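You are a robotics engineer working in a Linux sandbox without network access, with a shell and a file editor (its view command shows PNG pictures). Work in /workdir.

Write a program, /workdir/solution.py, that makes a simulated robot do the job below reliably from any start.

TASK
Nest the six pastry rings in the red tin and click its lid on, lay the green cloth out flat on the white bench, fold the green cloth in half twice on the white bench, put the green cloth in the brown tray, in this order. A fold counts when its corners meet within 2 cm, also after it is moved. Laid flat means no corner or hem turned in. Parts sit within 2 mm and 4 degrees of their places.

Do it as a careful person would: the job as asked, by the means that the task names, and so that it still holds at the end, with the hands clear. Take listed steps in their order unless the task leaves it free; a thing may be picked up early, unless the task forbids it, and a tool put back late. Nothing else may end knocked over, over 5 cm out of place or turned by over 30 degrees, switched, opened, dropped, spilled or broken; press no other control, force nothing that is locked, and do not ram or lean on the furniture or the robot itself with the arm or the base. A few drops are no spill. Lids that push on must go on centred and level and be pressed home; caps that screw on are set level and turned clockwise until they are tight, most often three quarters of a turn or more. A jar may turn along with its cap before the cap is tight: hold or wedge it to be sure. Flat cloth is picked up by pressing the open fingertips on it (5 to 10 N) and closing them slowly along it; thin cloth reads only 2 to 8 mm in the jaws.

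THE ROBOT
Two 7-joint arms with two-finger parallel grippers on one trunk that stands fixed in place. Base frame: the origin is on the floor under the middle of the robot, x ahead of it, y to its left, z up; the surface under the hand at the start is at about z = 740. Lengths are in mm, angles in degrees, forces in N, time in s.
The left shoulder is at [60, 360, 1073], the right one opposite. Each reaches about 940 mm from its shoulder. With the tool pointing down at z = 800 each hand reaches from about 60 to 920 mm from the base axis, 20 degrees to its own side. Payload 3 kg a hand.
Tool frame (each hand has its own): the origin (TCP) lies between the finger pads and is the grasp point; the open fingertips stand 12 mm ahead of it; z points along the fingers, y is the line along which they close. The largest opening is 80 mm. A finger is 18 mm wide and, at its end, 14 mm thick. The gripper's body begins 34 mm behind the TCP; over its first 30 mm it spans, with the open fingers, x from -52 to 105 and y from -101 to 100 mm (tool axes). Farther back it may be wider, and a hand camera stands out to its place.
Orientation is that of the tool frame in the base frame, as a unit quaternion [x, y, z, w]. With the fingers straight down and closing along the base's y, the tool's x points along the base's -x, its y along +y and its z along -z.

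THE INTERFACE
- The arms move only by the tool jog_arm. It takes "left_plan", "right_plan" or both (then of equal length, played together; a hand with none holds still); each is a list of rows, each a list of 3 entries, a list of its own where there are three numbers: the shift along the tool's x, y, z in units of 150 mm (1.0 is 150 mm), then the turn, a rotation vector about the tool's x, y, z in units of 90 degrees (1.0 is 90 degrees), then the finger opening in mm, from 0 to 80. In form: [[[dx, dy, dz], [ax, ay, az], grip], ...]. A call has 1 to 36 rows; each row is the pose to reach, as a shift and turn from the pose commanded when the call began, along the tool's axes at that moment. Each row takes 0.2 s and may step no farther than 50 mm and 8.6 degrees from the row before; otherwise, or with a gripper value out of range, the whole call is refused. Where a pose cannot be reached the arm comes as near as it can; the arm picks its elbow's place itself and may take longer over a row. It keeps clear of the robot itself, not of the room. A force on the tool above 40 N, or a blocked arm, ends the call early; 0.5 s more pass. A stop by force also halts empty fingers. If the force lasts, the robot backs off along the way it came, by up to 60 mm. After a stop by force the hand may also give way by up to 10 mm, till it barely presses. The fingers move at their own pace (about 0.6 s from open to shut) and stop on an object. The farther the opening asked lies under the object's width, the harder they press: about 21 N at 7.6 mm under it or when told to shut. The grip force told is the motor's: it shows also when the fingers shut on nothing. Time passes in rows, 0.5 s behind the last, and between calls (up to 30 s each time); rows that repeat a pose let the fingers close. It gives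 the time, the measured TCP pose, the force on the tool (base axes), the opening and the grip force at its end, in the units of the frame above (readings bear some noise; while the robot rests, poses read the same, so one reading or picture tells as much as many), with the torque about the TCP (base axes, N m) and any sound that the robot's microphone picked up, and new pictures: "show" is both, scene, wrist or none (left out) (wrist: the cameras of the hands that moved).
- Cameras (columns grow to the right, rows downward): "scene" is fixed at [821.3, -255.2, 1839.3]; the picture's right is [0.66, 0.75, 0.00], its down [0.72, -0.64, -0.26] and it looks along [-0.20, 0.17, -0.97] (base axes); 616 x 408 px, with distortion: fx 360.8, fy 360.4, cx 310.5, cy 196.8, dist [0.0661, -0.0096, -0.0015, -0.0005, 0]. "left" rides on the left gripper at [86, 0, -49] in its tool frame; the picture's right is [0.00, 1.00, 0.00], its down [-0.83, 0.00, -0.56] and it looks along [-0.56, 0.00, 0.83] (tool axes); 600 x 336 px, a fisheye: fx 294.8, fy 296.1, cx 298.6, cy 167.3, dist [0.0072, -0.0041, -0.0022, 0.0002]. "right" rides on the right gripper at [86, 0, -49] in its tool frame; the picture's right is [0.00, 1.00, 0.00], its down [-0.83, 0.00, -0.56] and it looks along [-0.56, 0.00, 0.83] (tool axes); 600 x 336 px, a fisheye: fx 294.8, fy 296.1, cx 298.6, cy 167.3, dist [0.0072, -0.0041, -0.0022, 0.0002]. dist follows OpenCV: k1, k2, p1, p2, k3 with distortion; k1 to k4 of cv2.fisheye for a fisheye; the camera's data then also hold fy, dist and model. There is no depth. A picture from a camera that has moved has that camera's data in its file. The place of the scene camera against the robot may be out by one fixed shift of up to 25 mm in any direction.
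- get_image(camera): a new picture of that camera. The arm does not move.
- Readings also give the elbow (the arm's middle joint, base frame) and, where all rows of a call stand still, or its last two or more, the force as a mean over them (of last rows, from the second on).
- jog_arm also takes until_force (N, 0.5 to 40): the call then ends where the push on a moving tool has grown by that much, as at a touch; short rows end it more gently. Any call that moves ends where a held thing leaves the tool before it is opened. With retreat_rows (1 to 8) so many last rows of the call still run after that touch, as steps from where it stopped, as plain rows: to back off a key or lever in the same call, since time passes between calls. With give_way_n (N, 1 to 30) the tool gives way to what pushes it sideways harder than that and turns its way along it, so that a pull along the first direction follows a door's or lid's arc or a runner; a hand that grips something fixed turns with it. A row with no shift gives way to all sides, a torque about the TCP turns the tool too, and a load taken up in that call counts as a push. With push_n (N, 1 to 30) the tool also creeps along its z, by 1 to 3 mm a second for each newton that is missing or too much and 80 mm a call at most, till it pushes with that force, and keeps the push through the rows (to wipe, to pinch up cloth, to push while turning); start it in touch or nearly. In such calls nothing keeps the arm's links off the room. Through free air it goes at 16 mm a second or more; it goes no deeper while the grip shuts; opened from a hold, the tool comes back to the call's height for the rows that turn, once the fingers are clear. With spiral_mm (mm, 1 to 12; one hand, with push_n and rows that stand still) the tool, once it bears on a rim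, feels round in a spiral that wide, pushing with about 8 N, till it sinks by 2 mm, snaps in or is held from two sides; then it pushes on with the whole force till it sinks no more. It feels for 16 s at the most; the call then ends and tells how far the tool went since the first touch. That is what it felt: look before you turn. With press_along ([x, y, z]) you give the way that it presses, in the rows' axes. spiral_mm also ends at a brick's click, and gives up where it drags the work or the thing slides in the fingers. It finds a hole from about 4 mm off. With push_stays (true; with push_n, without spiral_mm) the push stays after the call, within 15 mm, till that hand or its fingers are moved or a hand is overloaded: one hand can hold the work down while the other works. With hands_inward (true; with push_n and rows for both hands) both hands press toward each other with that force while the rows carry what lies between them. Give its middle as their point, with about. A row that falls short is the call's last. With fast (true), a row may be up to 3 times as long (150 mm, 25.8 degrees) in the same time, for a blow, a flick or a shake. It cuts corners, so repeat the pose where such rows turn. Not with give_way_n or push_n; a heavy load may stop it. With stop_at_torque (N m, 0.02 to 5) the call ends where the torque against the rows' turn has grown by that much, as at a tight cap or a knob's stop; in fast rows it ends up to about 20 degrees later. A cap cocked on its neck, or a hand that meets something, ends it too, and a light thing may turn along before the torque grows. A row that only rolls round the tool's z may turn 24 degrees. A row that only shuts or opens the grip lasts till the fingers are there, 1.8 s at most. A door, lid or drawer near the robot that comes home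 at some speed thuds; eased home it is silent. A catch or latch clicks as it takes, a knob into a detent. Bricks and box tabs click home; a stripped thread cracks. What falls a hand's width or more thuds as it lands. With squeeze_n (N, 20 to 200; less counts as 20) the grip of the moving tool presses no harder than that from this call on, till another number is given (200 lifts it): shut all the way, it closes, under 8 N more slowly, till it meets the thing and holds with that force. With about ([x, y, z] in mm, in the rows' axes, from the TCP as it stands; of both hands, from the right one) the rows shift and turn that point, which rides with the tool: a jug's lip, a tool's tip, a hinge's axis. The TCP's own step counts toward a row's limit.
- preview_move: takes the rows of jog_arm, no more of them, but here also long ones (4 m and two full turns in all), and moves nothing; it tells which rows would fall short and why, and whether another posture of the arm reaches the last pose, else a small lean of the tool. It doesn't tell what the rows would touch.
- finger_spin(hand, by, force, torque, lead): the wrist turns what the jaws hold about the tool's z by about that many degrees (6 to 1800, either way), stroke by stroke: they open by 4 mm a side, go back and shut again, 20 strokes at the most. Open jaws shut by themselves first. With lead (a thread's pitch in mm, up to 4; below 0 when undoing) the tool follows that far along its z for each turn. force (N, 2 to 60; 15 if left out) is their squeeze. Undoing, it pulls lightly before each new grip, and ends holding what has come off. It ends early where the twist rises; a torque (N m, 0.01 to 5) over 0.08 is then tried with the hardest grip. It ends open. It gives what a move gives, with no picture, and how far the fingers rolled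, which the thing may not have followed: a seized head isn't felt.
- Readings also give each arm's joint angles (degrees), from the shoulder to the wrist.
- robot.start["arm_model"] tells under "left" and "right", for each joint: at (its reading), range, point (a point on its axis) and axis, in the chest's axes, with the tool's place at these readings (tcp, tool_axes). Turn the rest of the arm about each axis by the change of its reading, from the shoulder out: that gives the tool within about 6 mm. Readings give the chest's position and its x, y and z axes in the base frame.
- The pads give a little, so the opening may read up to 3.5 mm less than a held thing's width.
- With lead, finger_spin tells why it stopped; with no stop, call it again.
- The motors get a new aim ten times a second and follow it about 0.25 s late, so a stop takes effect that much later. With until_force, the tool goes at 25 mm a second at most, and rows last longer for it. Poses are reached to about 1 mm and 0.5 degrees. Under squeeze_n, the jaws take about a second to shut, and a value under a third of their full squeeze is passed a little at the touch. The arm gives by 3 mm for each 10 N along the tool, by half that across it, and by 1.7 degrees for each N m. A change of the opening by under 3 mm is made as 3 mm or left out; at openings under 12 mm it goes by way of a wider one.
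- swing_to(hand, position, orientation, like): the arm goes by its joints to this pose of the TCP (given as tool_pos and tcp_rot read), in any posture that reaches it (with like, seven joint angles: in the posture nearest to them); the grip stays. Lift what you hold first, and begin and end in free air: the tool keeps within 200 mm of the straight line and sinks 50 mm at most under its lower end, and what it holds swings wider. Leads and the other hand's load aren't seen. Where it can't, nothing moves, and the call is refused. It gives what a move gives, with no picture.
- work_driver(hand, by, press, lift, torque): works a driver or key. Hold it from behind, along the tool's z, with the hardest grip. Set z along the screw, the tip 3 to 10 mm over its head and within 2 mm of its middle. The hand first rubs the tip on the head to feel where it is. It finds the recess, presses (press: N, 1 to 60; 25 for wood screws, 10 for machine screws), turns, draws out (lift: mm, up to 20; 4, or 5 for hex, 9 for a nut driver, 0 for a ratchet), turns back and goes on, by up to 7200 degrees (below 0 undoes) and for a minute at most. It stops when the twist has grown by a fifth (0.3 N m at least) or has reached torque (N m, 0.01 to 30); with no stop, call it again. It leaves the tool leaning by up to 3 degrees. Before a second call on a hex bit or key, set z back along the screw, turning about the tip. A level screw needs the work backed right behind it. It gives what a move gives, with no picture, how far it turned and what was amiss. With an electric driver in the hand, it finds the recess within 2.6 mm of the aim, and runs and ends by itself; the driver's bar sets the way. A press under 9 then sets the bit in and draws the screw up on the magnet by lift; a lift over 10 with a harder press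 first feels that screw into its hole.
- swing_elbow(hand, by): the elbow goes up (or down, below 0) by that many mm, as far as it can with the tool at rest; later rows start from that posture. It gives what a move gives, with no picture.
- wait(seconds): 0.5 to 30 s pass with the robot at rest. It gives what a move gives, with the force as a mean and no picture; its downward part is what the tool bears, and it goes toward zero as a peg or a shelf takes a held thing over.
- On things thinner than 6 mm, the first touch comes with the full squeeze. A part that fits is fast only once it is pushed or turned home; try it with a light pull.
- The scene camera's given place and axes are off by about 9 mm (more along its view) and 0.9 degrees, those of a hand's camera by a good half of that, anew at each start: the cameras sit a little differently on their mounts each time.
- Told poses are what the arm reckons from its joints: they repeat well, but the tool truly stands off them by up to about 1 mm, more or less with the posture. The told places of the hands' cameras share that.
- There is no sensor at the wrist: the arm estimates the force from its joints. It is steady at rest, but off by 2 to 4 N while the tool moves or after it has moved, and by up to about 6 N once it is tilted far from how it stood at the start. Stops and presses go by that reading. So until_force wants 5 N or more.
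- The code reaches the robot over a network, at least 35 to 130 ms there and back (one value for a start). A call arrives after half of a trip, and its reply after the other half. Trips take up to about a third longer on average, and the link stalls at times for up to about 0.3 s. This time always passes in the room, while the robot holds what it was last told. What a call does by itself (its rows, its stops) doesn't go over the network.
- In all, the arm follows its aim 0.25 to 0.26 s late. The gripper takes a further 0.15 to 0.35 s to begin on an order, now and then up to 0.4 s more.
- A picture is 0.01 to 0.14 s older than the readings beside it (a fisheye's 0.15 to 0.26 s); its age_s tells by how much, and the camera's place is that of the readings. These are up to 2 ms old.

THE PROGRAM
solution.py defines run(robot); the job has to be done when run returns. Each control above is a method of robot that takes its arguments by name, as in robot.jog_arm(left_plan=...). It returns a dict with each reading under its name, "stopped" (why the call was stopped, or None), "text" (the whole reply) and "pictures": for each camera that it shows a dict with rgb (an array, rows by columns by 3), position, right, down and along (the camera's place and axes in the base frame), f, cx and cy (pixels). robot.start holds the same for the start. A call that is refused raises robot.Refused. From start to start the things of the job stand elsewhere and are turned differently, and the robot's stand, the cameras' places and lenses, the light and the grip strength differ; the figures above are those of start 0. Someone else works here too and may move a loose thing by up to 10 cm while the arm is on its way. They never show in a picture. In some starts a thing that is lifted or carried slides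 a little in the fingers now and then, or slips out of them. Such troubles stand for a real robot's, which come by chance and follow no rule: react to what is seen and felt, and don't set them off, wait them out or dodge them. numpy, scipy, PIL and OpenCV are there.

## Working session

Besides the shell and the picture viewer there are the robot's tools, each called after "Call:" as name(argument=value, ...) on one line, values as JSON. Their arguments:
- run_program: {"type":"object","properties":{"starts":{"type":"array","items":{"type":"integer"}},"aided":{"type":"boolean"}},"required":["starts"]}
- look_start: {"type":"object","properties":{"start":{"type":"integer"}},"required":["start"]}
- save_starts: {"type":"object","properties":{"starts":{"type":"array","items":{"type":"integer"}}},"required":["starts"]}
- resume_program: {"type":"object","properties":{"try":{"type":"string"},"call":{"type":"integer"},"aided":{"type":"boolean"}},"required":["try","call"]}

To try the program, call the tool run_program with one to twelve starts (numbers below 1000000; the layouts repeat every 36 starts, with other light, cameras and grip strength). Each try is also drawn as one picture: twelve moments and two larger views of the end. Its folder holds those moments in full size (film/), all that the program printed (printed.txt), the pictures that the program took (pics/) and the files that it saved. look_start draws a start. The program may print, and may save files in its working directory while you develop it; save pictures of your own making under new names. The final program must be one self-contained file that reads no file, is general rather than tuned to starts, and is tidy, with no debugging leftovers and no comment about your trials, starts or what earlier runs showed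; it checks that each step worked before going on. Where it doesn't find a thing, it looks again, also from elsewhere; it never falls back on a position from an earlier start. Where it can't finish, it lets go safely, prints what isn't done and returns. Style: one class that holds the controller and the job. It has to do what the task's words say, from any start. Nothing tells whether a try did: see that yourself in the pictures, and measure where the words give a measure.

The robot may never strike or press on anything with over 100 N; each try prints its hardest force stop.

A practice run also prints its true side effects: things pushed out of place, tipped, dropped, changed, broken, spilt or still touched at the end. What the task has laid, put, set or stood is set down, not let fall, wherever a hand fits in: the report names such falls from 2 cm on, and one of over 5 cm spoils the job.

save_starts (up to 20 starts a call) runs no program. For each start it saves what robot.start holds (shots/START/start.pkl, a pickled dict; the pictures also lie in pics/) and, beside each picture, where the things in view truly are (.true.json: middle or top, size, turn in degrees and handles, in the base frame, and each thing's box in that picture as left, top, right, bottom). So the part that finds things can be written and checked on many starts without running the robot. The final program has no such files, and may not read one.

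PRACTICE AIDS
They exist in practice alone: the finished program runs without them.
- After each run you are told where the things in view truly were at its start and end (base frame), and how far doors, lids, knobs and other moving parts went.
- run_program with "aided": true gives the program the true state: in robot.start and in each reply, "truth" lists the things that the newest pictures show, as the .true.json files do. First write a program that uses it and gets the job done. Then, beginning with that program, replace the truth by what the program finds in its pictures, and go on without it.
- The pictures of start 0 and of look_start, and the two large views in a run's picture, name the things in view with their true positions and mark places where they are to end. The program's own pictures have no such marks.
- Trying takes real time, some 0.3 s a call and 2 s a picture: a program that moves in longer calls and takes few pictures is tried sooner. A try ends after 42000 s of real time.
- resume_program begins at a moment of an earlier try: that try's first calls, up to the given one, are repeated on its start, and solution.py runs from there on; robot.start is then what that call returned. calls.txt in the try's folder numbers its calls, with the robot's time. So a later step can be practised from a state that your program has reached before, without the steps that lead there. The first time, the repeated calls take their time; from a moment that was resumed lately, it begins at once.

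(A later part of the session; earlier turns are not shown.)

```bash
cd /workdir; cat src/10_head.py
```

```text
"""Nest the pastry rings, close the tin, then spread, fold and stow the cloth.

Lengths are in mm and angles in degrees, in the robot's base frame.  A pose is
[x, y, z, yaw, tilt, roll]: all angles zero is the tool pointing down with its
camera on the robot's side, and a positive tilt raises the camera's side.
"""
from collections import namedtuple
from contextlib import suppress
from itertools import combinations
from types import SimpleNamespace

import cv2
import numpy as np
from scipy.ndimage import gaussian_filter1d, minimum_filter1d
from scipy.optimize import least_squares
from scipy.spatial.transform import Rotation

LEFT, RIGHT = "left", "right"
HANDS = (LEFT, RIGHT)
SIDE = {LEFT: 1, RIGHT: -1}
OTHER = {LEFT: RIGHT, RIGHT: LEFT}
DOWN = np.diag([-1.0, 1.0, -1.0])
UP = np.array([0.0, 0.0, 1.0])

BENCH_Z = 740.0
TIP = 12.0                  # fingertips ahead of the TCP
CAMERA = np.array([86.0, 0.0, -49.0])       # a hand's camera, in its tool frame
TILTS = (0, 10, 19, 27)     # a leaning hand reaches farther
TIN_FLOOR = 3.0
LID_SEAT = 10.0             # the closed lid's lower edge above the bench
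KNOB_TOP = 49.0
KNOB = 22.0
PATIENCE = 3000.0           # s, after which no new attempt at the cloth is begun
DEEPEST = 555.0             # how far beyond the bench's near edge a hand stays clear of the wall
SAFE_Z = 880.0              # a hand at this height clears all that lies on the bench

LENGTH, BREADTH = 490.0, 350.0      # of the cloth
DIAGONAL = float(np.hypot(LENGTH, BREADTH))
PRESS_Z = BENCH_Z + TIP     # the TCP when the fingertips touch the bench
CORNER_GRIPS = ((34.0, 46.0), (42.0, 60.0), (56.0, 76.0))   # distances from a corner's tip, and openings
CORNER_DEPTH, CORNER_OPENING = CORNER_GRIPS[0]
INSET = CORNER_DEPTH / np.sqrt(2)       # how far a pinch at a corner is from its hems
RUN_UP = 95.0               # how far the hands go while the end of a hanging cloth lands
LEAST_GAP = 1.3             # between fingers that hold cloth
RIDGE, RIDGE_OPENING = 48.0, 64.0   # a ridge for a fold is pinched up so far from the hem, with this opening
CURLS = (15.0, 7.0)         # for each fold, what the cloth's curl below the fingers adds when it is ironed open
HEM_Y = 90.0                # where the open end of the halved cloth is to lie
# For each fold its stages: how far short of their end and how high the hands go, then how widely they look.
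PAGE_TURNS = (((((175, 246), (165, 150)), 80), (((108, 118), (48, 58)), 45), (((14, 24),), 45), (((0, 14),), 0)),
              ((((163, 34), (96, 72), (38, 44)), 45), (((6, 24),), 45), (((0, 20),), 0)))
SCOOP_PIN = (28.0, 30.0)    # where the folded cloth is pinned, from its far side and from its right side
TRAY = (320.0, 250.0)
TRAY_FLOOR_Z, TRAY_RIM_Z = BENCH_Z + 4, BENCH_Z + 30

CELL = 2.0                  # maps of the bench: rows along x, columns along y
MAP_ORIGIN = np.array([150.0, -760.0])
MAP_SHAPE = (460, 720)

# Hue range and least saturation of each colour, after white balance.
COLOURS = {
    "teal": (168, 205, 0.25), "pink": (322, 352, 0.22), "orange": (11, 29, 0.42),
    "yellow": (33, 58, 0.30), "green": (90, 142, 0.17), "purple": (238, 300, 0.17),
    "red": (349, 372, 0.26), "brown": (0, 34, 0.19), "cloth": (115, 182, 0.14),
}
# Colour, radius and height of the round things; for the tin, of its red band.
ROUND = {
    "teal": ("teal", 11.4, 30.0), "pink": ("pink", 14.8, 30.0),
    "orange": ("orange", 18.3, 30.0), "yellow": ("yellow", 21.8, 30.0),
    "green": ("green", 25.3, 30.0), "purple": ("purple", 28.8, 30.0),
    "lid": ("red", 36.4, 28.4), "tin": ("red", 36.1, 10.3),
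}
RINGS = ("teal", "pink", "orange", "yellow", "green", "purple")

# Both hands at once: their middle, the heading of the line from the right hand to the left,
# their distance, how far each is turned toward the other, and how far both lean about the line.
Pair = namedtuple("Pair", "x y z line span left_toe right_toe pitch", defaults=(90.0, 90.0, 0.0))


class Failed(Exception):
    """A step of the job could not be done."""


# ---------------------------------------------------------------- geometry

def unit(v):
    v = np.asarray(v, float)
    return v / np.maximum(np.linalg.norm(v, axis=-1, keepdims=True), 1e-9)


def heading(v):
    return float(np.degrees(np.arctan2(v[1], v[0])))


def direction(angle):
    return np.array([np.cos(np.radians(angle)), np.sin(np.radians(angle))])


def across(v):
    """The plane vector v turned a quarter turn to the left."""
    return np.array([-v[1], v[0]])


def wrap(angle, period=360.0):
    return (angle + period / 2) % period - period / 2


def pose_at(xy, z, yaw=0.0, tilt=0.0, roll=0.0):
    return np.array([xy[0], xy[1], z, yaw, tilt, roll], float)


def raised(pose, z):
    return np.r_[pose[:2], z, pose[3:]]


def shifted(pose, by):
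    return pose + np.r_[by, np.zeros(6 - len(by))]


def tool_axes(pose):
    """The tool's axes in the base frame, as columns."""
    (sa, sb, sc), (ca, cb, cc) = np.sin(np.radians(pose[3:])), np.cos(np.radians(pose[3:]))
    return np.array([[ca * cb, ca * sb * sc - sa * cc, ca * sb * cc + sa * sc],
                     [sa * cb, sa * sb * sc + ca * cc, sa * sb * cc - ca * sc],
                     [-sb, cb * sc, cb * cc]]) @ DOWN


def turned(pose, pivot, angle):
    """A pose leaned by an angle about a level axis through its TCP."""
    turn = Rotation.from_rotvec(np.r_[pivot, 0.0] * angle, degrees=True).as_matrix()
    yaw, tilt, roll = Rotation.from_matrix(turn @ tool_axes(pose) @ DOWN).as_euler("ZYX", degrees=True)
    return np.r_[pose[:3], pose[3] + wrap(yaw - pose[3]), tilt, roll]


def underside(pose):
    """The height of the lowest corner of the gripper's body."""
    body = np.array([[x, y, -34.0] for x in (-52, 105) for y in (-100, 100)])
    return pose[2] + (body @ tool_axes(pose)[2]).min()


# ---------------------------------------------------------------- pictures

def lens_angle(shot, theta):
    k, t2 = shot.dist, theta * theta
    return theta * (1 + t2 * (k[0] + t2 * (k[1] + t2 * (k[2] + t2 * k[3]))))


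def project(shot, points):
    """Pixels at which a hand camera sees points."""
    local = (np.asarray(points, float) - shot.eye) @ shot.axes.T
    radial = np.maximum(np.hypot(local[..., 0], local[..., 1]), 1e-9)
    scale = lens_angle(shot, np.minimum(np.arctan2(radial, local[..., 2]), 1.6)) / radial
    return local[..., :2] * scale[..., None] * shot.focal + shot.centre


def unproject(shot, pixels, z):
    """Where the rays through pixels meet the level z."""
    plane = (np.asarray(pixels, float) - shot.centre) / shot.focal
    seen = np.maximum(np.linalg.norm(plane, axis=-1), 1e-9)
    theta = seen
    for _ in range(4):
        theta = theta + seen - lens_angle(shot, theta)
    rays = np.concatenate([plane * (np.sin(theta) / seen)[..., None],
                           np.cos(theta)[..., None]], axis=-1) @ shot.axes
    return shot.eye + rays * ((z - shot.eye[2]) / np.minimum(rays[..., 2:], -1e-3))


def sample(image, pixels, outside=0.0):
    """An image's values at pixels, interpolated."""
    flat = np.asarray(pixels, np.float32).reshape(-1, 2)
    rows = np.resize(flat, (-(-len(flat) // 512), 512, 2))
    values = cv2.remap(image, rows, None, cv2.INTER_LINEAR,
                       borderMode=cv2.BORDER_CONSTANT, borderValue=outside)
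    return values.ravel()[:len(flat)].reshape(np.shape(pixels)[:-1])


def correct_mount(shot, offset):
    """Applies a calibration: the mount's shift and turn, and how far blur moves an edge."""
    shot.eye = shot.told_eye + offset[:3] @ shot.told_axes
    shot.axes = Rotation.from_rotvec(offset[3:6], degrees=True).as_matrix() @ shot.told_axes
    shot.fringe = offset[6]


def bench_tint(rgb):
    """The colour cast of a picture that shows mostly bench."""
    pixels = rgb[20:240:4, 60:-60:4].reshape(-1, 3).astype(np.float32) + 1
    pixels = pixels[pixels.mean(axis=1) > np.percentile(pixels.mean(axis=1), 55)]
    return np.median(pixels / pixels.mean(axis=1, keepdims=True), axis=0)


def make_shot(picture, hand, pose, gap, tint, offset):
    """A hand camera's picture, white-balanced, with its geometry and blind spots."""
    rgb = cv2.GaussianBlur(picture["rgb"].astype(np.float32), (0, 0), 0.7) / tint
    hsv = cv2.cvtColor((rgb / 255).astype(np.float32), cv2.COLOR_RGB2HSV)
    light = (picture["rgb"] / (255 * tint)).astype(np.float32) ** 2.2
    shot = SimpleNamespace(
        purity=cv2.GaussianBlur(np.ptp(light, axis=2), (0, 0), 0.7) * 400,
        hand=hand, pose=pose, hue=hsv[..., 0], saturation=hsv[..., 1],
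        chroma=np.ptp(rgb, axis=2).astype(np.float32), grey=rgb.mean(axis=2).astype(np.float32),
        told_eye=np.array(picture["position"], float),
        told_axes=np.array([picture["right"], picture["down"], picture["along"]], float),
        focal=np.array([picture["f"], picture["fy"]]), dist=picture["dist"],
        centre=np.array([picture["cx"], picture["cy"]]), masks={}, lookups={})
    correct_mount(shot, offset)
    blind = np.zeros(shot.hue.shape, np.uint8)
    for side in (-1, 1):
        finger = np.array([[x, side * (gap / 2 + y), z] for x in (-11, 11)
                           for y, z in ((0, 13), (15, 13), (0, -14), (20, -6), (42, -34))])
        hull = cv2.convexHull(project(shot, pose[:3] + finger @ tool_axes(pose).T).astype(np.int32))
        cv2.fillConvexPoly(blind, hull, 1)
    blind = cv2.dilate(blind, np.ones((3, 3), np.uint8), iterations=5 if offset.any() else 16)
    rows, columns = np.indices(blind.shape)
    blind[np.hypot(columns - shot.centre[0], rows - shot.centre[1]) > 305] = 1
    shot.visible = (1 - blind).astype(np.float32)
    return shot


def colour_mask(shot, colour):
    if colour not in shot.masks:
        low, high, saturation = COLOURS[colour]
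        if colour in RINGS and shot.eye[2] > BENCH_Z + 200:     # from afar, thin walls look paler
            saturation *= 0.6
        mask = ((shot.hue - low) % 360 < high - low) & (shot.saturation > saturation)
        shot.masks[colour] = (mask & (shot.chroma > 5)).astype(np.float32)
    return shot.masks[colour]


def to_cells(xy):
    """Map pixels (column, row) of places on the bench."""
    return ((np.asarray(xy)[..., :2] - MAP_ORIGIN) / CELL)[..., ::-1]


def to_bench(cells):
    return np.asarray(cells, float)[..., ::-1] * CELL + MAP_ORIGIN


def map_of(shot, image, z=BENCH_Z + 2):
    """An image of a shot, laid out on the bench's map."""
    if z not in shot.lookups:
        xy = to_bench(np.indices(MAP_SHAPE)[::-1].transpose(1, 2, 0))
        shot.lookups[z] = project(shot, np.dstack([xy, np.full(MAP_SHAPE, z)])).astype(np.float32)
    return cv2.remap(image, shot.lookups[z], None, cv2.INTER_LINEAR)


def disc(size):
    return cv2.getStructuringElement(cv2.MORPH_ELLIPSE, (size, size))


# ---------------------------------------------------------------- round things

def label(name):
    return name + " ring" if name in RINGS else name


def width(name):
    """How wide a thing is where it is held."""
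    return KNOB if name == "lid" else 2 * ROUND[name][1]


def hold_height(name):
    """The TCP above the foot of a held thing."""
    return 47.0 if name == "lid" else 32.0


def close_views(grasp):
    """Poses above a grasp, to either side, from which the camera sees the thing's wall well."""
    axes = tool_axes(grasp)
    behind = np.linalg.norm((axes @ CAMERA)[:2])
    aside = np.sqrt(max(0.0, (84 + 1.2 * grasp[4]) ** 2 - behind ** 2))
    return [shifted(grasp, side * axes[:, 1] + 48 * UP) for side in {-aside, aside}]


def sight(shot, point):
    """The level direction in which a camera sees a point."""
    return unit((point - shot.eye) * [1, 1, 0])


def cross_bearings(shots, readings, point=None):
    """A vector, and the error along the line of sight that its readings in several shots share."""
    sights = [sight(shot, readings[0] if point is None else point) for shot in shots]
    terms = np.vstack([np.c_[np.eye(3), along] for along in sights])
    solution = np.linalg.lstsq(terms, np.ravel(readings), rcond=None)[0]
    return np.r_[solution[:2], readings[0][2]], solution[3]


def outline(shot, name, foot, axis=UP):
    """Points on a round thing's silhouette, from its foot, and their normals in the picture."""
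    _, radius, height = ROUND[name]
    first = unit(np.cross(axis, [0.3, 1.0, 0.7]))
    angles = np.linspace(0, 2 * np.pi, 64, endpoint=False)[:, None]
    radial = np.cos(angles) * first + np.sin(angles) * np.cross(axis, first)
    view = shot.eye - foot
    along = view @ axis
    facing = radial @ view > radius
    on_foot = facing if along > 0 else ~facing
    on_top = ~facing if along > height else facing
    if 0 < along <= height:
        on_foot = on_top = facing
    if name == "tin":
        on_top = np.zeros_like(facing)
    nested = name in RINGS and abs(foot[2] - BENCH_Z - TIN_FLOOR) < 1e-6
    if nested:                              # the tin hides the lower part of the wall
        on_foot = np.zeros_like(facing)
    points = [radial[on_foot] * radius, radial[on_top] * radius + axis * height]
    tangents = [np.cross(axis, radial[on_foot]), np.cross(axis, radial[on_top])]
    level = view - along * axis
    if np.linalg.norm(level) > radius + 1:
        cosine = radius / np.linalg.norm(level)
        steps = np.arange(17.5 if nested else 2.5, height - 1, 3.0)[:, None]
        for side in (-1, 1):
            edge = cosine * unit(level) + side * np.sqrt(1 - cosine ** 2) * np.cross(axis, unit(level))
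            points.append(edge * radius + steps * axis)
            tangents.append(np.tile(axis, (len(steps), 1)))
    points, tangents = np.vstack(points), np.vstack(tangents)
    pixels = project(shot, foot + points)
    normals = unit(project(shot, foot + points + 0.2 * tangents) - pixels)[:, ::-1] * [1, -1]
    outward = pixels - project(shot, foot + axis * height / 2)
    return points, normals * np.sign((normals * outward).sum(axis=1))[:, None]


def find_edges(shot, name, foot, axis=UP, reach=4.0):
    """Pairs a thing's silhouette with the edges of its colour in the picture."""
    points, normals = outline(shot, name, foot, axis)
    if len(points) < 8:
        return SimpleNamespace(points=points[:0], normals=normals[:0], pixels=normals[:0], seen=0)
    pixels = project(shot, foot + points)
    steps = np.arange(-reach - 3, reach + 3.1, 0.5)
    lines = pixels[:, None] + steps[:, None] * normals[:, None]
    seen = sample(shot.visible, lines[:, [len(steps) // 2 - 6, len(steps) // 2 + 6]]).min(axis=1) > 0.9
    total = np.cumsum(sample(colour_mask(shot, ROUND[name][0]), lines), axis=1)
    drop = (2 * total[:, 4:-4] - total[:, :-8] - total[:, 8:]) / 4
    best = np.argmax(drop - 0.02 * np.abs(steps[4:-4]), axis=1)
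    rows = np.arange(len(points))
    chroma = sample(shot.purity, lines)
    window = np.clip(best[:, None] + np.arange(-1, 9), 0, len(steps) - 2)
    fall = np.maximum(chroma[rows[:, None], window] - chroma[rows[:, None], window + 1], 0) ** 2
    shift = ((steps[window] + 0.25) * fall).sum(axis=1) / np.maximum(fall.sum(axis=1), 1e-6)
    found = pixels + shift[:, None] * normals
    good = seen & (drop[rows, best] > 0.5) & (fall.sum(axis=1) > 0.02) & (sample(shot.visible, found) > 0.9)
    return SimpleNamespace(points=points[good], normals=normals[good], pixels=found[good],
                           seen=int(seen.sum()))


def edge_errors(shot, edges, foot, turn=None):
    points = edges.points if turn is None else edges.points @ turn.T
    return ((project(shot, foot + points) - edges.pixels) * edges.normals).sum(axis=1) + shot.fringe


def fit_round(shot, name, foot, shifts=np.eye(3)[:2], axis=UP, hinges=(), reaches=(6, 3, 2)):
    """Fits a round thing's silhouette; it may shift along `shifts` and turn about `hinges`."""
    foot, count = np.array(foot, float), len(shifts)
    hinges = np.reshape(hinges, (-1, 3))
    # The last unknown swells the silhouette: light and shade move a colour's edge a little.
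    stiffness = np.r_[np.full(count + len(hinges), 0.03), 4.0 if count == 3 or name == "tin" else 0.8]

    def turn(x):
        return Rotation.from_rotvec(x[count:-1] @ hinges, degrees=True).as_matrix()

    def errors(x):
        return np.r_[edge_errors(shot, edges, foot + x[:count] @ shifts, turn(x)) + x[-1], stiffness * x]

    for reach in reaches:
        edges = find_edges(shot, name, foot, axis, reach)
        if len(edges.points) < 10:
            return SimpleNamespace(foot=foot, axis=axis, match=0.0, count=0)
        result = least_squares(errors, np.zeros(len(stiffness)), loss="soft_l1", f_scale=0.4, max_nfev=15)
        foot, axis = foot + result.x[:count] @ shifts, turn(result.x) @ axis
    pixel = np.linalg.norm(foot - shot.eye) / shot.focal[0]
    close = int((np.abs(result.fun[:len(edges.points)]) < max(1.1, 0.55 / pixel)).sum())
    match = close / max(edges.seen, 24) if abs(result.x[-1]) < 1.3 + 0.7 / pixel else 0.0
    return SimpleNamespace(foot=foot, axis=axis, match=match, count=close)


def detect_round(shot, name, z=BENCH_Z):
    """Fits of an upright round thing at the patches of its colour, the best first."""
    colour, radius, height = ROUND[name]
    mask = colour_mask(shot, colour)
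    patches = cv2.dilate((mask * shot.visible).astype(np.uint8), np.ones((3, 3), np.uint8))
    _, _, stats, centres = cv2.connectedComponentsWithStats(patches)
    span = np.linspace(-1, 1, 21) * (radius + 15)
    grid = np.stack(np.meshgrid(span, span, [0.0]), axis=-1).reshape(-1, 3)
    fits = []
    for index in 1 + np.argsort(-stats[1:, cv2.CC_STAT_AREA])[:5]:
        guess = np.r_[unproject(shot, centres[index], z + height / 2)[:2], z]
        if stats[index, cv2.CC_STAT_AREA] < 30 or np.linalg.norm(guess - shot.eye) > 850:
            continue
        points, normals = outline(shot, name, guess)
        if len(points) < 8:
            continue
        pixels = project(shot, guess + grid[:, None] + points[::2])
        margin = max(1.2, 0.6 * (span[1] - span[0]) * shot.focal[0] / np.linalg.norm(guess - shot.eye))
        score = (sample(mask, pixels - margin * normals[::2])
                 * (1 - sample(mask, pixels + margin * normals[::2], 1.0))).sum(axis=1)
        fit = fit_round(shot, name, guess + grid[np.argmax(score)], reaches=(3 * margin + 2, 3, 2))
        if name == "tin" and sample(mask, project(shot, fit.foot + 20 * UP)) > 0.5:
            continue
        if fit.match > 0.45:
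            fits.append(fit)
    return sorted(fits, key=lambda fit: -fit.match)


def best_supported(fits):
    """Of fits from several pictures, the one that most agree with; None if there are none."""
    return max(fits, default=None, key=lambda fit: fit.match + sum(
        other.match * other.count for other in fits if np.linalg.norm(other.foot - fit.foot) < 20))


def detect_lying(shot, name):
    """The best fit of a ring that lies on its side, or None."""
    colour, radius, height = ROUND[name]
    mask = (colour_mask(shot, colour) * shot.visible).astype(np.uint8)
    _, _, stats, centres = cv2.connectedComponentsWithStats(cv2.dilate(mask, np.ones((5, 5), np.uint8)))
    fits = []
    for index in 1 + np.argsort(-stats[1:, cv2.CC_STAT_AREA])[:2]:
        middle = unproject(shot, centres[index], BENCH_Z + radius)
        if stats[index, cv2.CC_STAT_AREA] > 80 and np.linalg.norm(middle - shot.eye) < 600:
            for angle in range(0, 180, 20):
                axis = np.r_[direction(angle), 0.0]
                fits.append(fit_round(shot, name, middle - axis * height / 2, axis=axis, hinges=[UP],
                                      reaches=(12, 6, 3, 2)))
    return max((fit for fit in fits if fit.match > 0.65), key=lambda fit: fit.match, default=None)


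def hide_round(shot, name, foot, axis):
    """Marks what a round thing covers in a picture as not visible."""
    hull = cv2.convexHull(project(shot, foot + outline(shot, name, foot, axis)[0]).astype(np.int32))
    cv2.fillConvexPoly(shot.visible, hull, 0.0)
    cv2.polylines(shot.visible, [hull], True, 0.0, 5)


def adjust_mounts(shots, places, offsets):
    """Refines the cameras' mounts and the things' places together, from many views."""
    names, hands = list(places), sorted({shot.hand for shot in shots})
    prior = np.tile([0.1] * 3 + [1.0] * 4, len(hands))
    x = np.r_[np.ravel([offsets[hand] for hand in hands]), np.ravel([places[n][:2] for n in names])]

    def unpack(x):
        mounts = dict(zip(hands, x[:len(prior)].reshape(-1, 7)))
        for shot in shots:
            correct_mount(shot, mounts[shot.hand])
        return mounts, {n: np.r_[xy, BENCH_Z] for n, xy in zip(names, x[len(prior):].reshape(-1, 2))}

    def errors(x):
        feet = unpack(x)[1]
        return np.concatenate([edge_errors(shot, edges, feet[name]) for shot, name, edges in pairs]
                              + [prior * x[:len(prior)], 0.01 * (x - first)])

    for slack in (25, 6):
        feet, pairs, first = unpack(x)[1], [], x.copy()
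        for shot in shots:
            for name in names:
                fit = fit_round(shot, name, feet[name], reaches=(12, 4, 2))
                if fit.match > 0.6 and name != "tin" and np.linalg.norm(fit.foot - feet[name]) < slack:
                    pairs.append((shot, name, find_edges(shot, name, fit.foot, reach=2)))
        result = least_squares(errors, x, loss="soft_l1", f_scale=0.5, max_nfev=30, x_scale="jac")
        x = result.x
    return unpack(x)
```

```bash
cd /workdir; cat src/20_cloth_vision.py src/30_control.py
```

```text
# ---------------------------------------------------------------- the cloth in pictures

def colour_map(shots, colour, z=BENCH_Z + 2):
    """The map cells that have a colour, and those that are seen at all."""
    seen = sum(map_of(shot, shot.visible, z) for shot in shots)
    coloured = sum(map_of(shot, colour_mask(shot, colour) * shot.visible, z) for shot in shots)
    mask = (coloured > np.maximum(0.5 * seen, 0.3)).astype(np.uint8)
    mask = cv2.morphologyEx(cv2.morphologyEx(mask, cv2.MORPH_OPEN, disc(3)), cv2.MORPH_CLOSE, disc(3))
    return mask, seen > 0.5


def border(mask):
    """The outline, anticlockwise in even steps, of a map's largest patch; None if that is small."""
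    contours = cv2.findContours(mask, cv2.RETR_EXTERNAL, cv2.CHAIN_APPROX_NONE)[0]
    contour = max(contours, key=cv2.contourArea, default=None)
    if contour is None or cv2.contourArea(contour) * CELL ** 2 < 4000:
        return None
    points = to_bench(contour[:, 0])
    points = gaussian_filter1d(points, 1.2, axis=0, mode="wrap")
    if area(points) < 0:
        points = points[::-1]
    closed = np.vstack([points, points[:1]])
    run = np.r_[0, np.cumsum(np.linalg.norm(np.diff(closed, axis=0), axis=1))]
    steps = np.arange(0, run[-1] - 1, CELL)
    points = np.c_[np.interp(steps, run, closed[:, 0]), np.interp(steps, run, closed[:, 1])]
    tangents = unit(np.roll(points, -2, axis=0) - np.roll(points, 2, axis=0))
    return points + 0.45 * CELL * tangents[:, ::-1] * [1, -1]


def cross(a, b):
    return a[..., 0] * b[..., 1] - a[..., 1] * b[..., 0]


def area(points):
    return cross(points, np.roll(points, -1, axis=0)).sum() / 2


def fit_line(points):
    """A point on the line through these points, and its direction from the first to the last."""
    middle = points.mean(axis=0)
    along = np.linalg.svd(points - middle)[2][0]
    return middle, along * np.sign((points[-1] - points[0]) @ along)


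def meet(first, second):
    """Where two lines cross."""
    return first[0] + first[1] * cross(second[0] - first[0], second[1]) / cross(first[1], second[1])


def find_corners(points):
    """The jutting corners of an outline."""
    ahead, behind = (unit(np.roll(points, -step, axis=0) - points) for step in (14, -14))
    angles = np.degrees(np.arctan2(cross(ahead, behind), (ahead * behind).sum(axis=1))) % 360
    corners = []
    for index in np.flatnonzero((angles < 135) & (angles == minimum_filter1d(angles, 29, mode="wrap"))):
        sides = [np.take(points, index + way * np.arange(3, 22), axis=0, mode="wrap") for way in (1, -1)]
        lines = [fit_line(side) for side in sides]
        angle = np.degrees(np.arccos(np.clip(lines[0][1] @ lines[1][1], -1, 1)))
        apex = meet(*lines) if 25 < angle < 150 else points[index]
        blunt = float(np.linalg.norm(apex - points[index]))
        rough = max(np.abs(cross(side - line[0], line[1])).max() for side, line in zip(sides, lines))
        corners.append(SimpleNamespace(
            tip=apex if blunt < 5 else points[index], angle=angle, blunt=blunt,
            inward=unit(ahead[index] + behind[index]), flaw=blunt + rough + abs(angle - 90) / 4))
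    return corners


def nearest(points, places):
    """The points of an outline that are nearest to some places."""
    return points[np.linalg.norm(points - np.asarray(places)[..., None, :], axis=-1).argmin(axis=-1)]


def depth_in(points, xy):
    """How far a place lies inside an outline; below 0, outside."""
    return cv2.pointPolygonTest(points.astype(np.float32), (float(xy[0]), float(xy[1])), True)


def fit_rectangle(points, snap=24.0):
    """The four straight sides that fit an outline; its corners go anticlockwise, a long side first.

    Where the outline has a sharp corner close by, that is taken.
    """
    box = cv2.boxPoints(cv2.minAreaRect(points.astype(np.float32))).astype(float)
    box = box if area(box) > 0 else box[::-1]
    box = np.roll(box, -int(np.linalg.norm(box[1] - box[0]) < np.linalg.norm(box[2] - box[1])), axis=0)
    lines = [fit_line(nearest(points, np.linspace(a, b, 40)[3:-3])) for a, b in zip(box, np.roll(box, -1, axis=0))]
    corners = box
    if all(cross(lines[i - 1][1], lines[i][1]) > 0.8 for i in range(4)):
        corners = np.array([meet(lines[i - 1], lines[i]) for i in range(4)])
    sharp = [corner for corner in find_corners(points) if abs(corner.angle - 90) < 20 and corner.blunt < 7]
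    matches = [[corner.tip for corner in sharp if np.linalg.norm(corner.tip - xy) < snap] for xy in corners]
    corners = np.array([tips[0] if tips else xy for tips, xy in zip(matches, corners)])
    sides = np.roll(corners, -1, axis=0) - corners
    return SimpleNamespace(
        corners=corners, middle=corners.mean(axis=0), axis=wrap(heading(sides[0] - sides[2]), 180),
        lengths=np.linalg.norm(sides[::2], axis=1), breadths=np.linalg.norm(sides[1::2], axis=1),
        rough=max(abs(depth_in(corners, xy)) for xy in points[::3]),
        blunt=np.linalg.norm(nearest(points, corners) - corners, axis=1).max())


def measures(rectangle, length, breadth, margin):
    """Whether an outline is a rectangle whose sides are this long, within a margin."""
    errors = np.r_[rectangle.lengths - length, rectangle.breadths - breadth]
    return max(*np.abs(errors), rectangle.rough, rectangle.blunt) < margin


def lies_flat(points):
    """Whether an outline is that of the whole cloth, with no corner or hem turned in."""
    rectangle = fit_rectangle(points)
    return area(points) > 0.945 * LENGTH * BREADTH and measures(rectangle, LENGTH, BREADTH, 21) and rectangle.blunt < 11


def lies_folded(points, folds):
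    """Whether an outline is that of the cloth folded in half once or twice."""
    length, breadth = (BREADTH + 5, LENGTH / 2 - 12) if folds == 1 else (LENGTH / 2 - 9, BREADTH / 2 - 4)
    return measures(fit_rectangle(points, snap=0), length, breadth, 21)


def ahead(pair, distance, z):
    """A pair shifted forward, square to its line, and set at a height."""
    x, y = np.array(pair[:2]) + distance * direction(pair.line - 90)
    return pair._replace(x=x, y=y, z=z)


def splay(span):
    """The tilt that keeps the wrists apart when the hands are this close."""
    return float(np.clip((span - 260) / 5, -12, 0))


def inward(line, hand, toe=45.0):
    """The way into the cloth from the corner that a hand holds, if the cloth lies ahead of this line."""
    return direction(line - 90 - SIDE[hand] * toe)


def side_corners(points, line, side):
    """The corners of a rectangle's rear (1) or front (-1) side, which runs along about this line."""
    corners = fit_rectangle(points).corners
    return {hand: corners[np.argmin(corners @ inward(line, hand, 90 - 45 * side))] for hand in HANDS}


def far_right_corner(points):
    """The corner at which the twice folded cloth is closed, and the heading of its far side."""
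    tips = side_corners(points, 90.0, -1)
    return tips[RIGHT], heading(tips[LEFT] - tips[RIGHT])


def closed_corner(line):
    """From the middle of the twice folded cloth, which lies along this line, to where it is held."""
    return (BREADTH / 4 - SCOOP_PIN[0] + 5) * direction(line - 90) - (LENGTH / 4 - SCOOP_PIN[1]) * direction(line)


def corner_near(shot, xy, way, reach, z=BENCH_Z + 2):
    """The corner of the cloth that lies near a place and leads about this way into the cloth.

    As its tip may stand up, it is also judged by its hems: `square` is where they would meet.
    """
    points = border(colour_map([shot], "cloth", z)[0])
    corners = [corner for corner in ([] if points is None else find_corners(points))
               if corner.inward @ way > 0.85 and np.linalg.norm(corner.tip - xy) < reach]
    if not corners:
        raise Failed("a corner of the cloth is not where it should be")
    corner = min(corners, key=lambda corner: np.linalg.norm(corner.tip - xy))
    hems = np.array([direction(heading(way) + turn) for turn in (-45, 45)])
    near = np.take(points, np.linalg.norm(points - corner.tip, axis=1).argmin() + np.arange(-45, 46), axis=0, mode="wrap")
    runs = (near - corner.tip) @ hems.T
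    offsets = [runs[(20 < runs[:, i]) & (runs[:, i] < 60) & (np.abs(runs[:, 1 - i]) < 25), 1 - i] for i in (1, 0)]
    corner.square = corner.tip + [np.median(offset) if len(offset) else 0.0 for offset in offsets] @ hems
    return corner


def corner_at(points, xy, way):
    """The corner of an outline near a place that leads about this way into it, or else its blunt end there."""
    corners = [corner for corner in find_corners(points)
               if corner.angle < 112 and corner.inward @ way > 0.6 and np.linalg.norm(corner.tip - xy) < 45]
    if corners:
        return min(corners, key=lambda corner: np.linalg.norm(corner.tip - xy))
    depth = next((depth for depth in range(-20, 200, 2) if depth_in(points, xy + depth * way) > 0), 200)
    return SimpleNamespace(tip=xy + (depth - 6) * way, inward=way, flaw=15 + abs(depth) / 2)


def edge_between(points, corners):
    """An edge of the cloth with a corner for each hand; its way is -1 if the cloth lies ahead of its line, else 1."""
    left, right = sorted(corners, key=lambda corner: -corner.tip[1])
    return SimpleNamespace(
        corners={LEFT: left, RIGHT: right}, flaw=left.flaw + right.flaw,
        length=np.linalg.norm(left.tip - right.tip), line=heading(left.tip - right.tip),
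        way=np.sign(cross(left.tip - right.tip, points.mean(axis=0) - right.tip)))


def long_edges(points):
    """The long edges of a cloth that lies nearly open."""
    box = fit_rectangle(points, snap=0).corners
    ways = unit(unit(np.roll(box, 1, axis=0) - box) + unit(np.roll(box, -1, axis=0) - box))
    corners = [corner_at(points, xy, way) for xy, way in zip(box, ways)]
    return [edge_between(points, corners[:2]), edge_between(points, corners[2:])]


def turned_corners(points, least):
    """Of a cloth that lies open otherwise, the corners of which at least this much is turned in or up."""
    rectangle = fit_rectangle(points)
    if area(points) < 0.86 * LENGTH * BREADTH or rectangle.lengths.min() < LENGTH - 45:
        return []
    return [SimpleNamespace(tip=tip, way=unit(tip - fold), size=np.linalg.norm(tip - fold))
            for tip, fold in zip(rectangle.corners, nearest(points, rectangle.corners))
            if np.linalg.norm(tip - fold) > least and depth_in(points, tip) < 0]


def crossing_edges(points):
    """The long edges of a cloth that lies folded along its diagonal.

    Each runs from one of two peaks, past the notch between them, to the farther end of the fold.
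    """
    hull = cv2.convexHull(points.astype(np.float32))[:, 0].astype(float)
    ends = np.array(max(combinations(hull, 2), key=lambda pair: np.linalg.norm(pair[1] - pair[0])))
    along = unit(ends[1] - ends[0])
    runs, heights = (points - ends.mean(axis=0)) @ along, np.abs(cross(along, points - ends[0]))
    depths = np.array([depth_in(hull, xy) for xy in points]) * (heights > 110) * (np.abs(runs) < 110)
    notch, edges = np.argmax(depths), []
    for end, side in ((ends[0], 1), (ends[1], -1)):
        tall = heights * (side * (runs - runs[notch]) >= 0 if depths[notch] > 8 else 1)
        peak = points[tall > tall.max() - 4].mean(axis=0)
        inner = points[np.linalg.norm(points - end, axis=1) < 60].mean(axis=0)
        edge = edge_between(points, [corner_at(points, peak, unit(unit(ends - peak).sum(axis=0))),
                                     corner_at(points, end, unit(inner - end))])
        edge.notch, edge.onward = points[notch], unit(unit(end - points[notch]) + unit(points[notch] - peak))
        if tall.max() > 150 and edge.length > 380:
            edges.append(edge)
    return edges


def seam_contrast(shot, start, along):
    """How dark a line a picture shows on the cloth, from near a place on in about this direction."""
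    steps, offsets = np.arange(0, 90, 2.0), np.arange(-22, 22.1, 1.0)
    contrasts = []
    for angle in np.arange(-12, 12.1, 1.5) + heading(along):
        xy = start + steps[:, None, None] * direction(angle) + offsets[:, None] * across(direction(angle))
        pixels = project(shot, np.dstack([xy, np.full(xy.shape[:2], BENCH_Z + 4)]))
        light = np.log(sample(shot.grey, pixels) + 1)
        cloth = sample(colour_mask(shot, "cloth") * shot.visible, pixels) > 0.9
        darkness = (light[:, :-8] + light[:, 8:]) / 2 - light[:, 4:-4]
        contrasts.append((darkness * cloth[:, :-8] * cloth[:, 8:]).mean(axis=0).max())
    return max(contrasts)


def has_moved(shot, points):
    """Whether a picture shows cloth well outside an earlier outline."""
    mask = colour_map([shot], "cloth")[0] & colour_map([shot], "cloth", BENCH_Z + 24)[0]
    around = np.zeros_like(mask)
    cv2.circle(around, tuple(int(v) for v in to_cells(shot.pose)), int(260 / CELL), 1, -1)
    cv2.fillPoly(around, [to_cells(points).astype(np.int32)], 0)
    return cv2.morphologyEx(mask & around, cv2.MORPH_OPEN, disc(7)).sum() * CELL ** 2 > 1200


# ---------------------------------------------------------------- the bench and the tray in pictures

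def bench_edge(shots, start, outward):
    """Where the bench ends, going from a place on it in a direction."""
    steps = np.arange(0, 560, CELL)
    xy = start + steps[:, None, None] * outward + np.arange(-150, 151, 10)[:, None] * across(outward)
    strength = np.zeros(len(steps) - 6)
    for shot in shots:
        pixels = project(shot, np.dstack([xy, np.full(xy.shape[:2], BENCH_Z)]))
        grey, chroma, seen = (sample(image, pixels) for image in (shot.grey, shot.chroma, shot.visible))
        change = (np.abs(grey[6:] - grey[:-6]) + np.abs(chroma[6:] - chroma[:-6])) / (grey[:-6] + 10)
        strength = np.maximum(strength, np.median(change * (seen[6:] * seen[:-6] > 0.9), axis=1))
    return start + steps[np.argmax(strength > min(0.7 * strength.max(), 0.3))] * outward


def detect_tray(shot):
    """The rectangle of the tray's rim, or None."""
    mask = colour_map([shot], "brown", TRAY_RIM_Z)[0]
    _, labels, stats, _ = cv2.connectedComponentsWithStats(cv2.morphologyEx(mask, cv2.MORPH_CLOSE, disc(7)))
    for index in 1 + np.argsort(-stats[1:, cv2.CC_STAT_AREA])[:4]:
        points = border((labels == index).astype(np.uint8))
        if points is not None:
            rectangle = fit_rectangle(points, snap=0)
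            if np.abs([rectangle.lengths - TRAY[0], rectangle.breadths - TRAY[1]]).max() < 22:
                rectangle.axis = 45 + wrap(rectangle.axis - 45, 180)
                return rectangle
    return None


class Job:
    """The robot's controller and the job."""

    def __init__(self, robot):
        self.robot = robot
        self.state = robot.start
        chest = np.array(self.state["chest position"])
        self.shoulder = {h: chest + self.state["arm_model"][h]["point"][0] for h in HANDS}
        self.grip = {hand: 80.0 for hand in HANDS}
        self.mount = {hand: np.zeros(7) for hand in HANDS}
        self.tint = {}
        self.places = {}
        self.nested = []
        self.pile = np.zeros((0, 2))
        self.load = {hand: None for hand in HANDS}
        self.hold = np.zeros(3)
        self.off_centre = {hand: 0.0 for hand in HANDS}
        self.tin_bias = 0.0
        self.snapped = False
        self.near_edge = self.left_edge = None
        self.work = self.cloth = self.tray = self.tray_home = self.tin_home = None

    # ------------------------------------------------------------ arms

    def pose(self, hand):
        """The hand's pose, with its yaw unwound as far as the wrist is."""
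        position = np.array(self.state[hand + "_tool_pos"], float)
        axes = Rotation.from_quat(self.state[hand + "_tcp_rot"]).as_matrix()
        yaw, tilt, roll = Rotation.from_matrix(axes @ DOWN).as_euler("ZYX", degrees=True)
        wound = self.bearing(hand, position) + SIDE[hand] * self.state[hand + "_joint angles"][6]
        return np.r_[position, wound + wrap(yaw - wound), tilt, roll]

    def gap(self, hand):
        return self.state[hand + "_finger_gap"]

    def bearing(self, hand, xy):
        return heading(xy[:2] - self.shoulder[hand][:2])

    def slack(self, hand, pose):
        """How far a pose lies within the arm's reach and the wrist's range; below 0, outside."""
        axis = tool_axes(pose)[:, 2]
        wrist = pose[:3] - 207 * axis - self.shoulder[hand]
        depth = wrist @ axis
        span = np.hypot(np.linalg.norm(wrist - depth * axis) - 88, depth)
        twist = SIDE[hand] * (pose[3] - self.bearing(hand, pose))
        return min(712 - span, span - 245, 2 * (twist + 192), 2 * (110 - twist))

    def path_slack(self, hand, poses):
        return min(self.slack(hand, a + (b - a) * t) for a, b in zip(poses, poses[1:])
                   for t in np.linspace(0, 1, 9)[1:])

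    def lean(self, hand, pose, least=0):
        """This pose, leaning no more than the arm's reach calls for."""
        pivot = across(direction(self.bearing(hand, pose)))
        poses = [turned(pose, pivot, -angle) for angle in (least, 0, 8, 16, 24, 32, 40, 50, 60, -10, -20)]
        return max((pose for pose in poses if pose is poses[1] or underside(pose) > BENCH_Z + 14),
                   key=lambda pose: min(self.slack(hand, pose), 18))

    def move(self, paths, speed=220.0, dwell=0, **options):
        """Takes hands through lists of poses together; tells whether they got there."""
        poses = {hand: [self.pose(hand)] for hand in paths}
        for goals in zip(*paths.values()):
            steps = [goal - poses[hand][-1] for hand, goal in zip(paths, goals)]
            count = int(np.ceil(max(max(np.linalg.norm(step[:3]) / min(0.2 * speed, 48),
                                        (np.linalg.norm(step[3:5]) + abs(step[5])) / 8, 1e-3)
                                    for step in steps)))
            for hand, step in zip(paths, steps):
                start = poses[hand][-1]
                poses[hand] += [start + step * (i + 1) / count for i in range(count)]
        poses = {hand: rows[1:] + rows[-1:] * dwell for hand, rows in poses.items()}
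        for first in range(0, max(len(next(iter(poses.values()))) - 1, 1), 35):
            chunk = {hand: rows[first:first + 36] for hand, rows in poses.items()}
            self.jog({hand: self.rows(hand, rows) for hand, rows in chunk.items()}, **options)
            if self.state["stopped"] or any(np.linalg.norm(self.pose(hand)[:3] - rows[-1][:3]) > 16
                                            for hand, rows in chunk.items()):
                return False
        return True

    def rows(self, hand, poses):
        here = self.pose(hand)
        axes = tool_axes(here)
        return [[((pose[:3] - here[:3]) @ axes / 150).tolist(),
                 (Rotation.from_matrix(axes.T @ tool_axes(pose)).as_rotvec(degrees=True) / 90).tolist(),
                 self.grip[hand]] for pose in poses]

    def jog(self, plans, **options):
        try:
            self.state = self.robot.jog_arm(**{h + "_plan": rows for h, rows in plans.items()}, **options)
        except self.robot.Refused as refusal:
            raise Failed(f"a move was refused: {refusal}") from refusal
        self.snapped |= any(line.startswith("heard") and ("snap" in line or "click" in line)
                            for line in self.state["text"].splitlines())

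    def go(self, hand, *poses, **options):
        return self.move({hand: poses}, **options)

    def settle(self, hand, pose):
        """Goes to a pose close by, as exactly as the arm can."""
        for _ in range(3):
            self.go(hand, pose, speed=120, dwell=1)
            if np.linalg.norm(self.pose(hand)[:2] - pose[:2]) < 0.4:
                break

    def fingers(self, hands, *openings, **options):
        """Takes the fingers through these openings while the hands stand still."""
        openings = [float(np.clip(opening, 0, 80)) for opening in openings]
        self.jog({hand: [[[0, 0, 0], [0, 0, 0], opening] for opening in openings] for hand in hands},
                 **options)
        self.grip.update({hand: openings[-1] for hand in hands})

    def route(self, hand, start, goal, z):
        """Poses that lead from start to goal at the height z or above, within reach."""
        ends = [raised(start, max(start[2], z)), raised(goal, max(goal[2], z))]
        routes = [ends]
        bearings = [self.bearing(hand, end) for end in ends]
        for radius in (560, 460, 660):
            easy = [np.r_[self.shoulder[hand][:2] + radius * direction(bearing), end[2:]]
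                    for bearing, end in zip(bearings, ends)]
            routes.append([ends[0], *easy, ends[1]])
        return max(routes, key=lambda poses: min(self.path_slack(hand, poses), 0)) + [goal]

    def travel(self, hand, goal, z=SAFE_Z, **options):
        poses = self.route(hand, self.pose(hand), goal, z)
        moving = [b for a, b in zip([self.pose(hand)] + poses, poses) if np.abs(b - a).max() > 1]
        return self.go(hand, *(moving or [goal]), **options)

    def retreat(self, hand):
        """Takes a hand to its resting place, round the other one; tells whether it got there."""
        rest, here = pose_at([400, SIDE[hand] * 470], 1060), self.pose(hand)
        if np.linalg.norm(here - rest) > 10:
            apart = SIDE[hand] * (here[1] - self.pose(OTHER[hand])[1])
            if apart < 200:
                clear = raised(here, max(here[2], SAFE_Z))
                self.go(hand, *(self.lean(hand, shifted(clear, [0, SIDE[hand] * by])) for by in (0, 260 - apart)))
            if not self.travel(hand, rest):
                return False
            self.straighten(hand)
        return True

    def park(self, hand):
        """Takes a hand out of the other's way."""
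        if not self.retreat(hand) and self.grip[OTHER[hand]] > 5:
            self.retreat(OTHER[hand])
            self.retreat(hand)

    def straighten(self, hand):
        """Brings the elbow back on top if it has wandered off."""
        joints = self.state[hand + "_joint angles"]
        if abs(joints[2]) > 45 or abs(joints[4]) > 60:
            pose = self.pose(hand)
            bearing = self.bearing(hand, pose)
            like = [-SIDE[hand] * bearing, 0, 0, 135, 0, 45, SIDE[hand] * (pose[3] - bearing)]
            try:
                self.state = self.robot.swing_to(
                    hand=hand, position=pose[:3].tolist(),
                    orientation=self.state[hand + "_tcp_rot"], like=[float(q) for q in like])
            except self.robot.Refused:
                pass

    # ------------------------------------------------------------ cameras

    def shoot(self, hand):
        picture = self.robot.get_image(camera=hand)["pictures"][hand]
        if hand not in self.tint:
            self.tint[hand] = bench_tint(picture["rgb"])
        return make_shot(picture, hand, self.pose(hand), self.gap(hand), self.tint[hand], self.mount[hand])

    def look_from(self, hand, pose, z=SAFE_Z):
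        self.travel(hand, pose, z, dwell=3)
        return self.shoot(hand)

    def view_pose(self, hand, xy, height, yaw=0.0):
        """A pose within reach from which the camera, about this high, has xy in mid view."""
        for tilt in (30, 20, 10, 0, -10):
            pose = pose_at(xy, BENCH_Z, yaw, tilt)
            axes = tool_axes(pose)
            ray = axes @ unit([-0.5, 0.0, 0.866])
            pose[:3] += ray * height / ray[2] - axes @ CAMERA
            if self.slack(hand, pose) > 15:
                return pose
        middle = self.shoulder[hand][:2] + 520 * direction(self.bearing(hand, pose))
        if np.linalg.norm(middle - xy) < 30:
            return pose_at(middle, 1000, 0, 20)
        return self.view_pose(hand, xy + 30 * unit(middle - xy), height, yaw)
```

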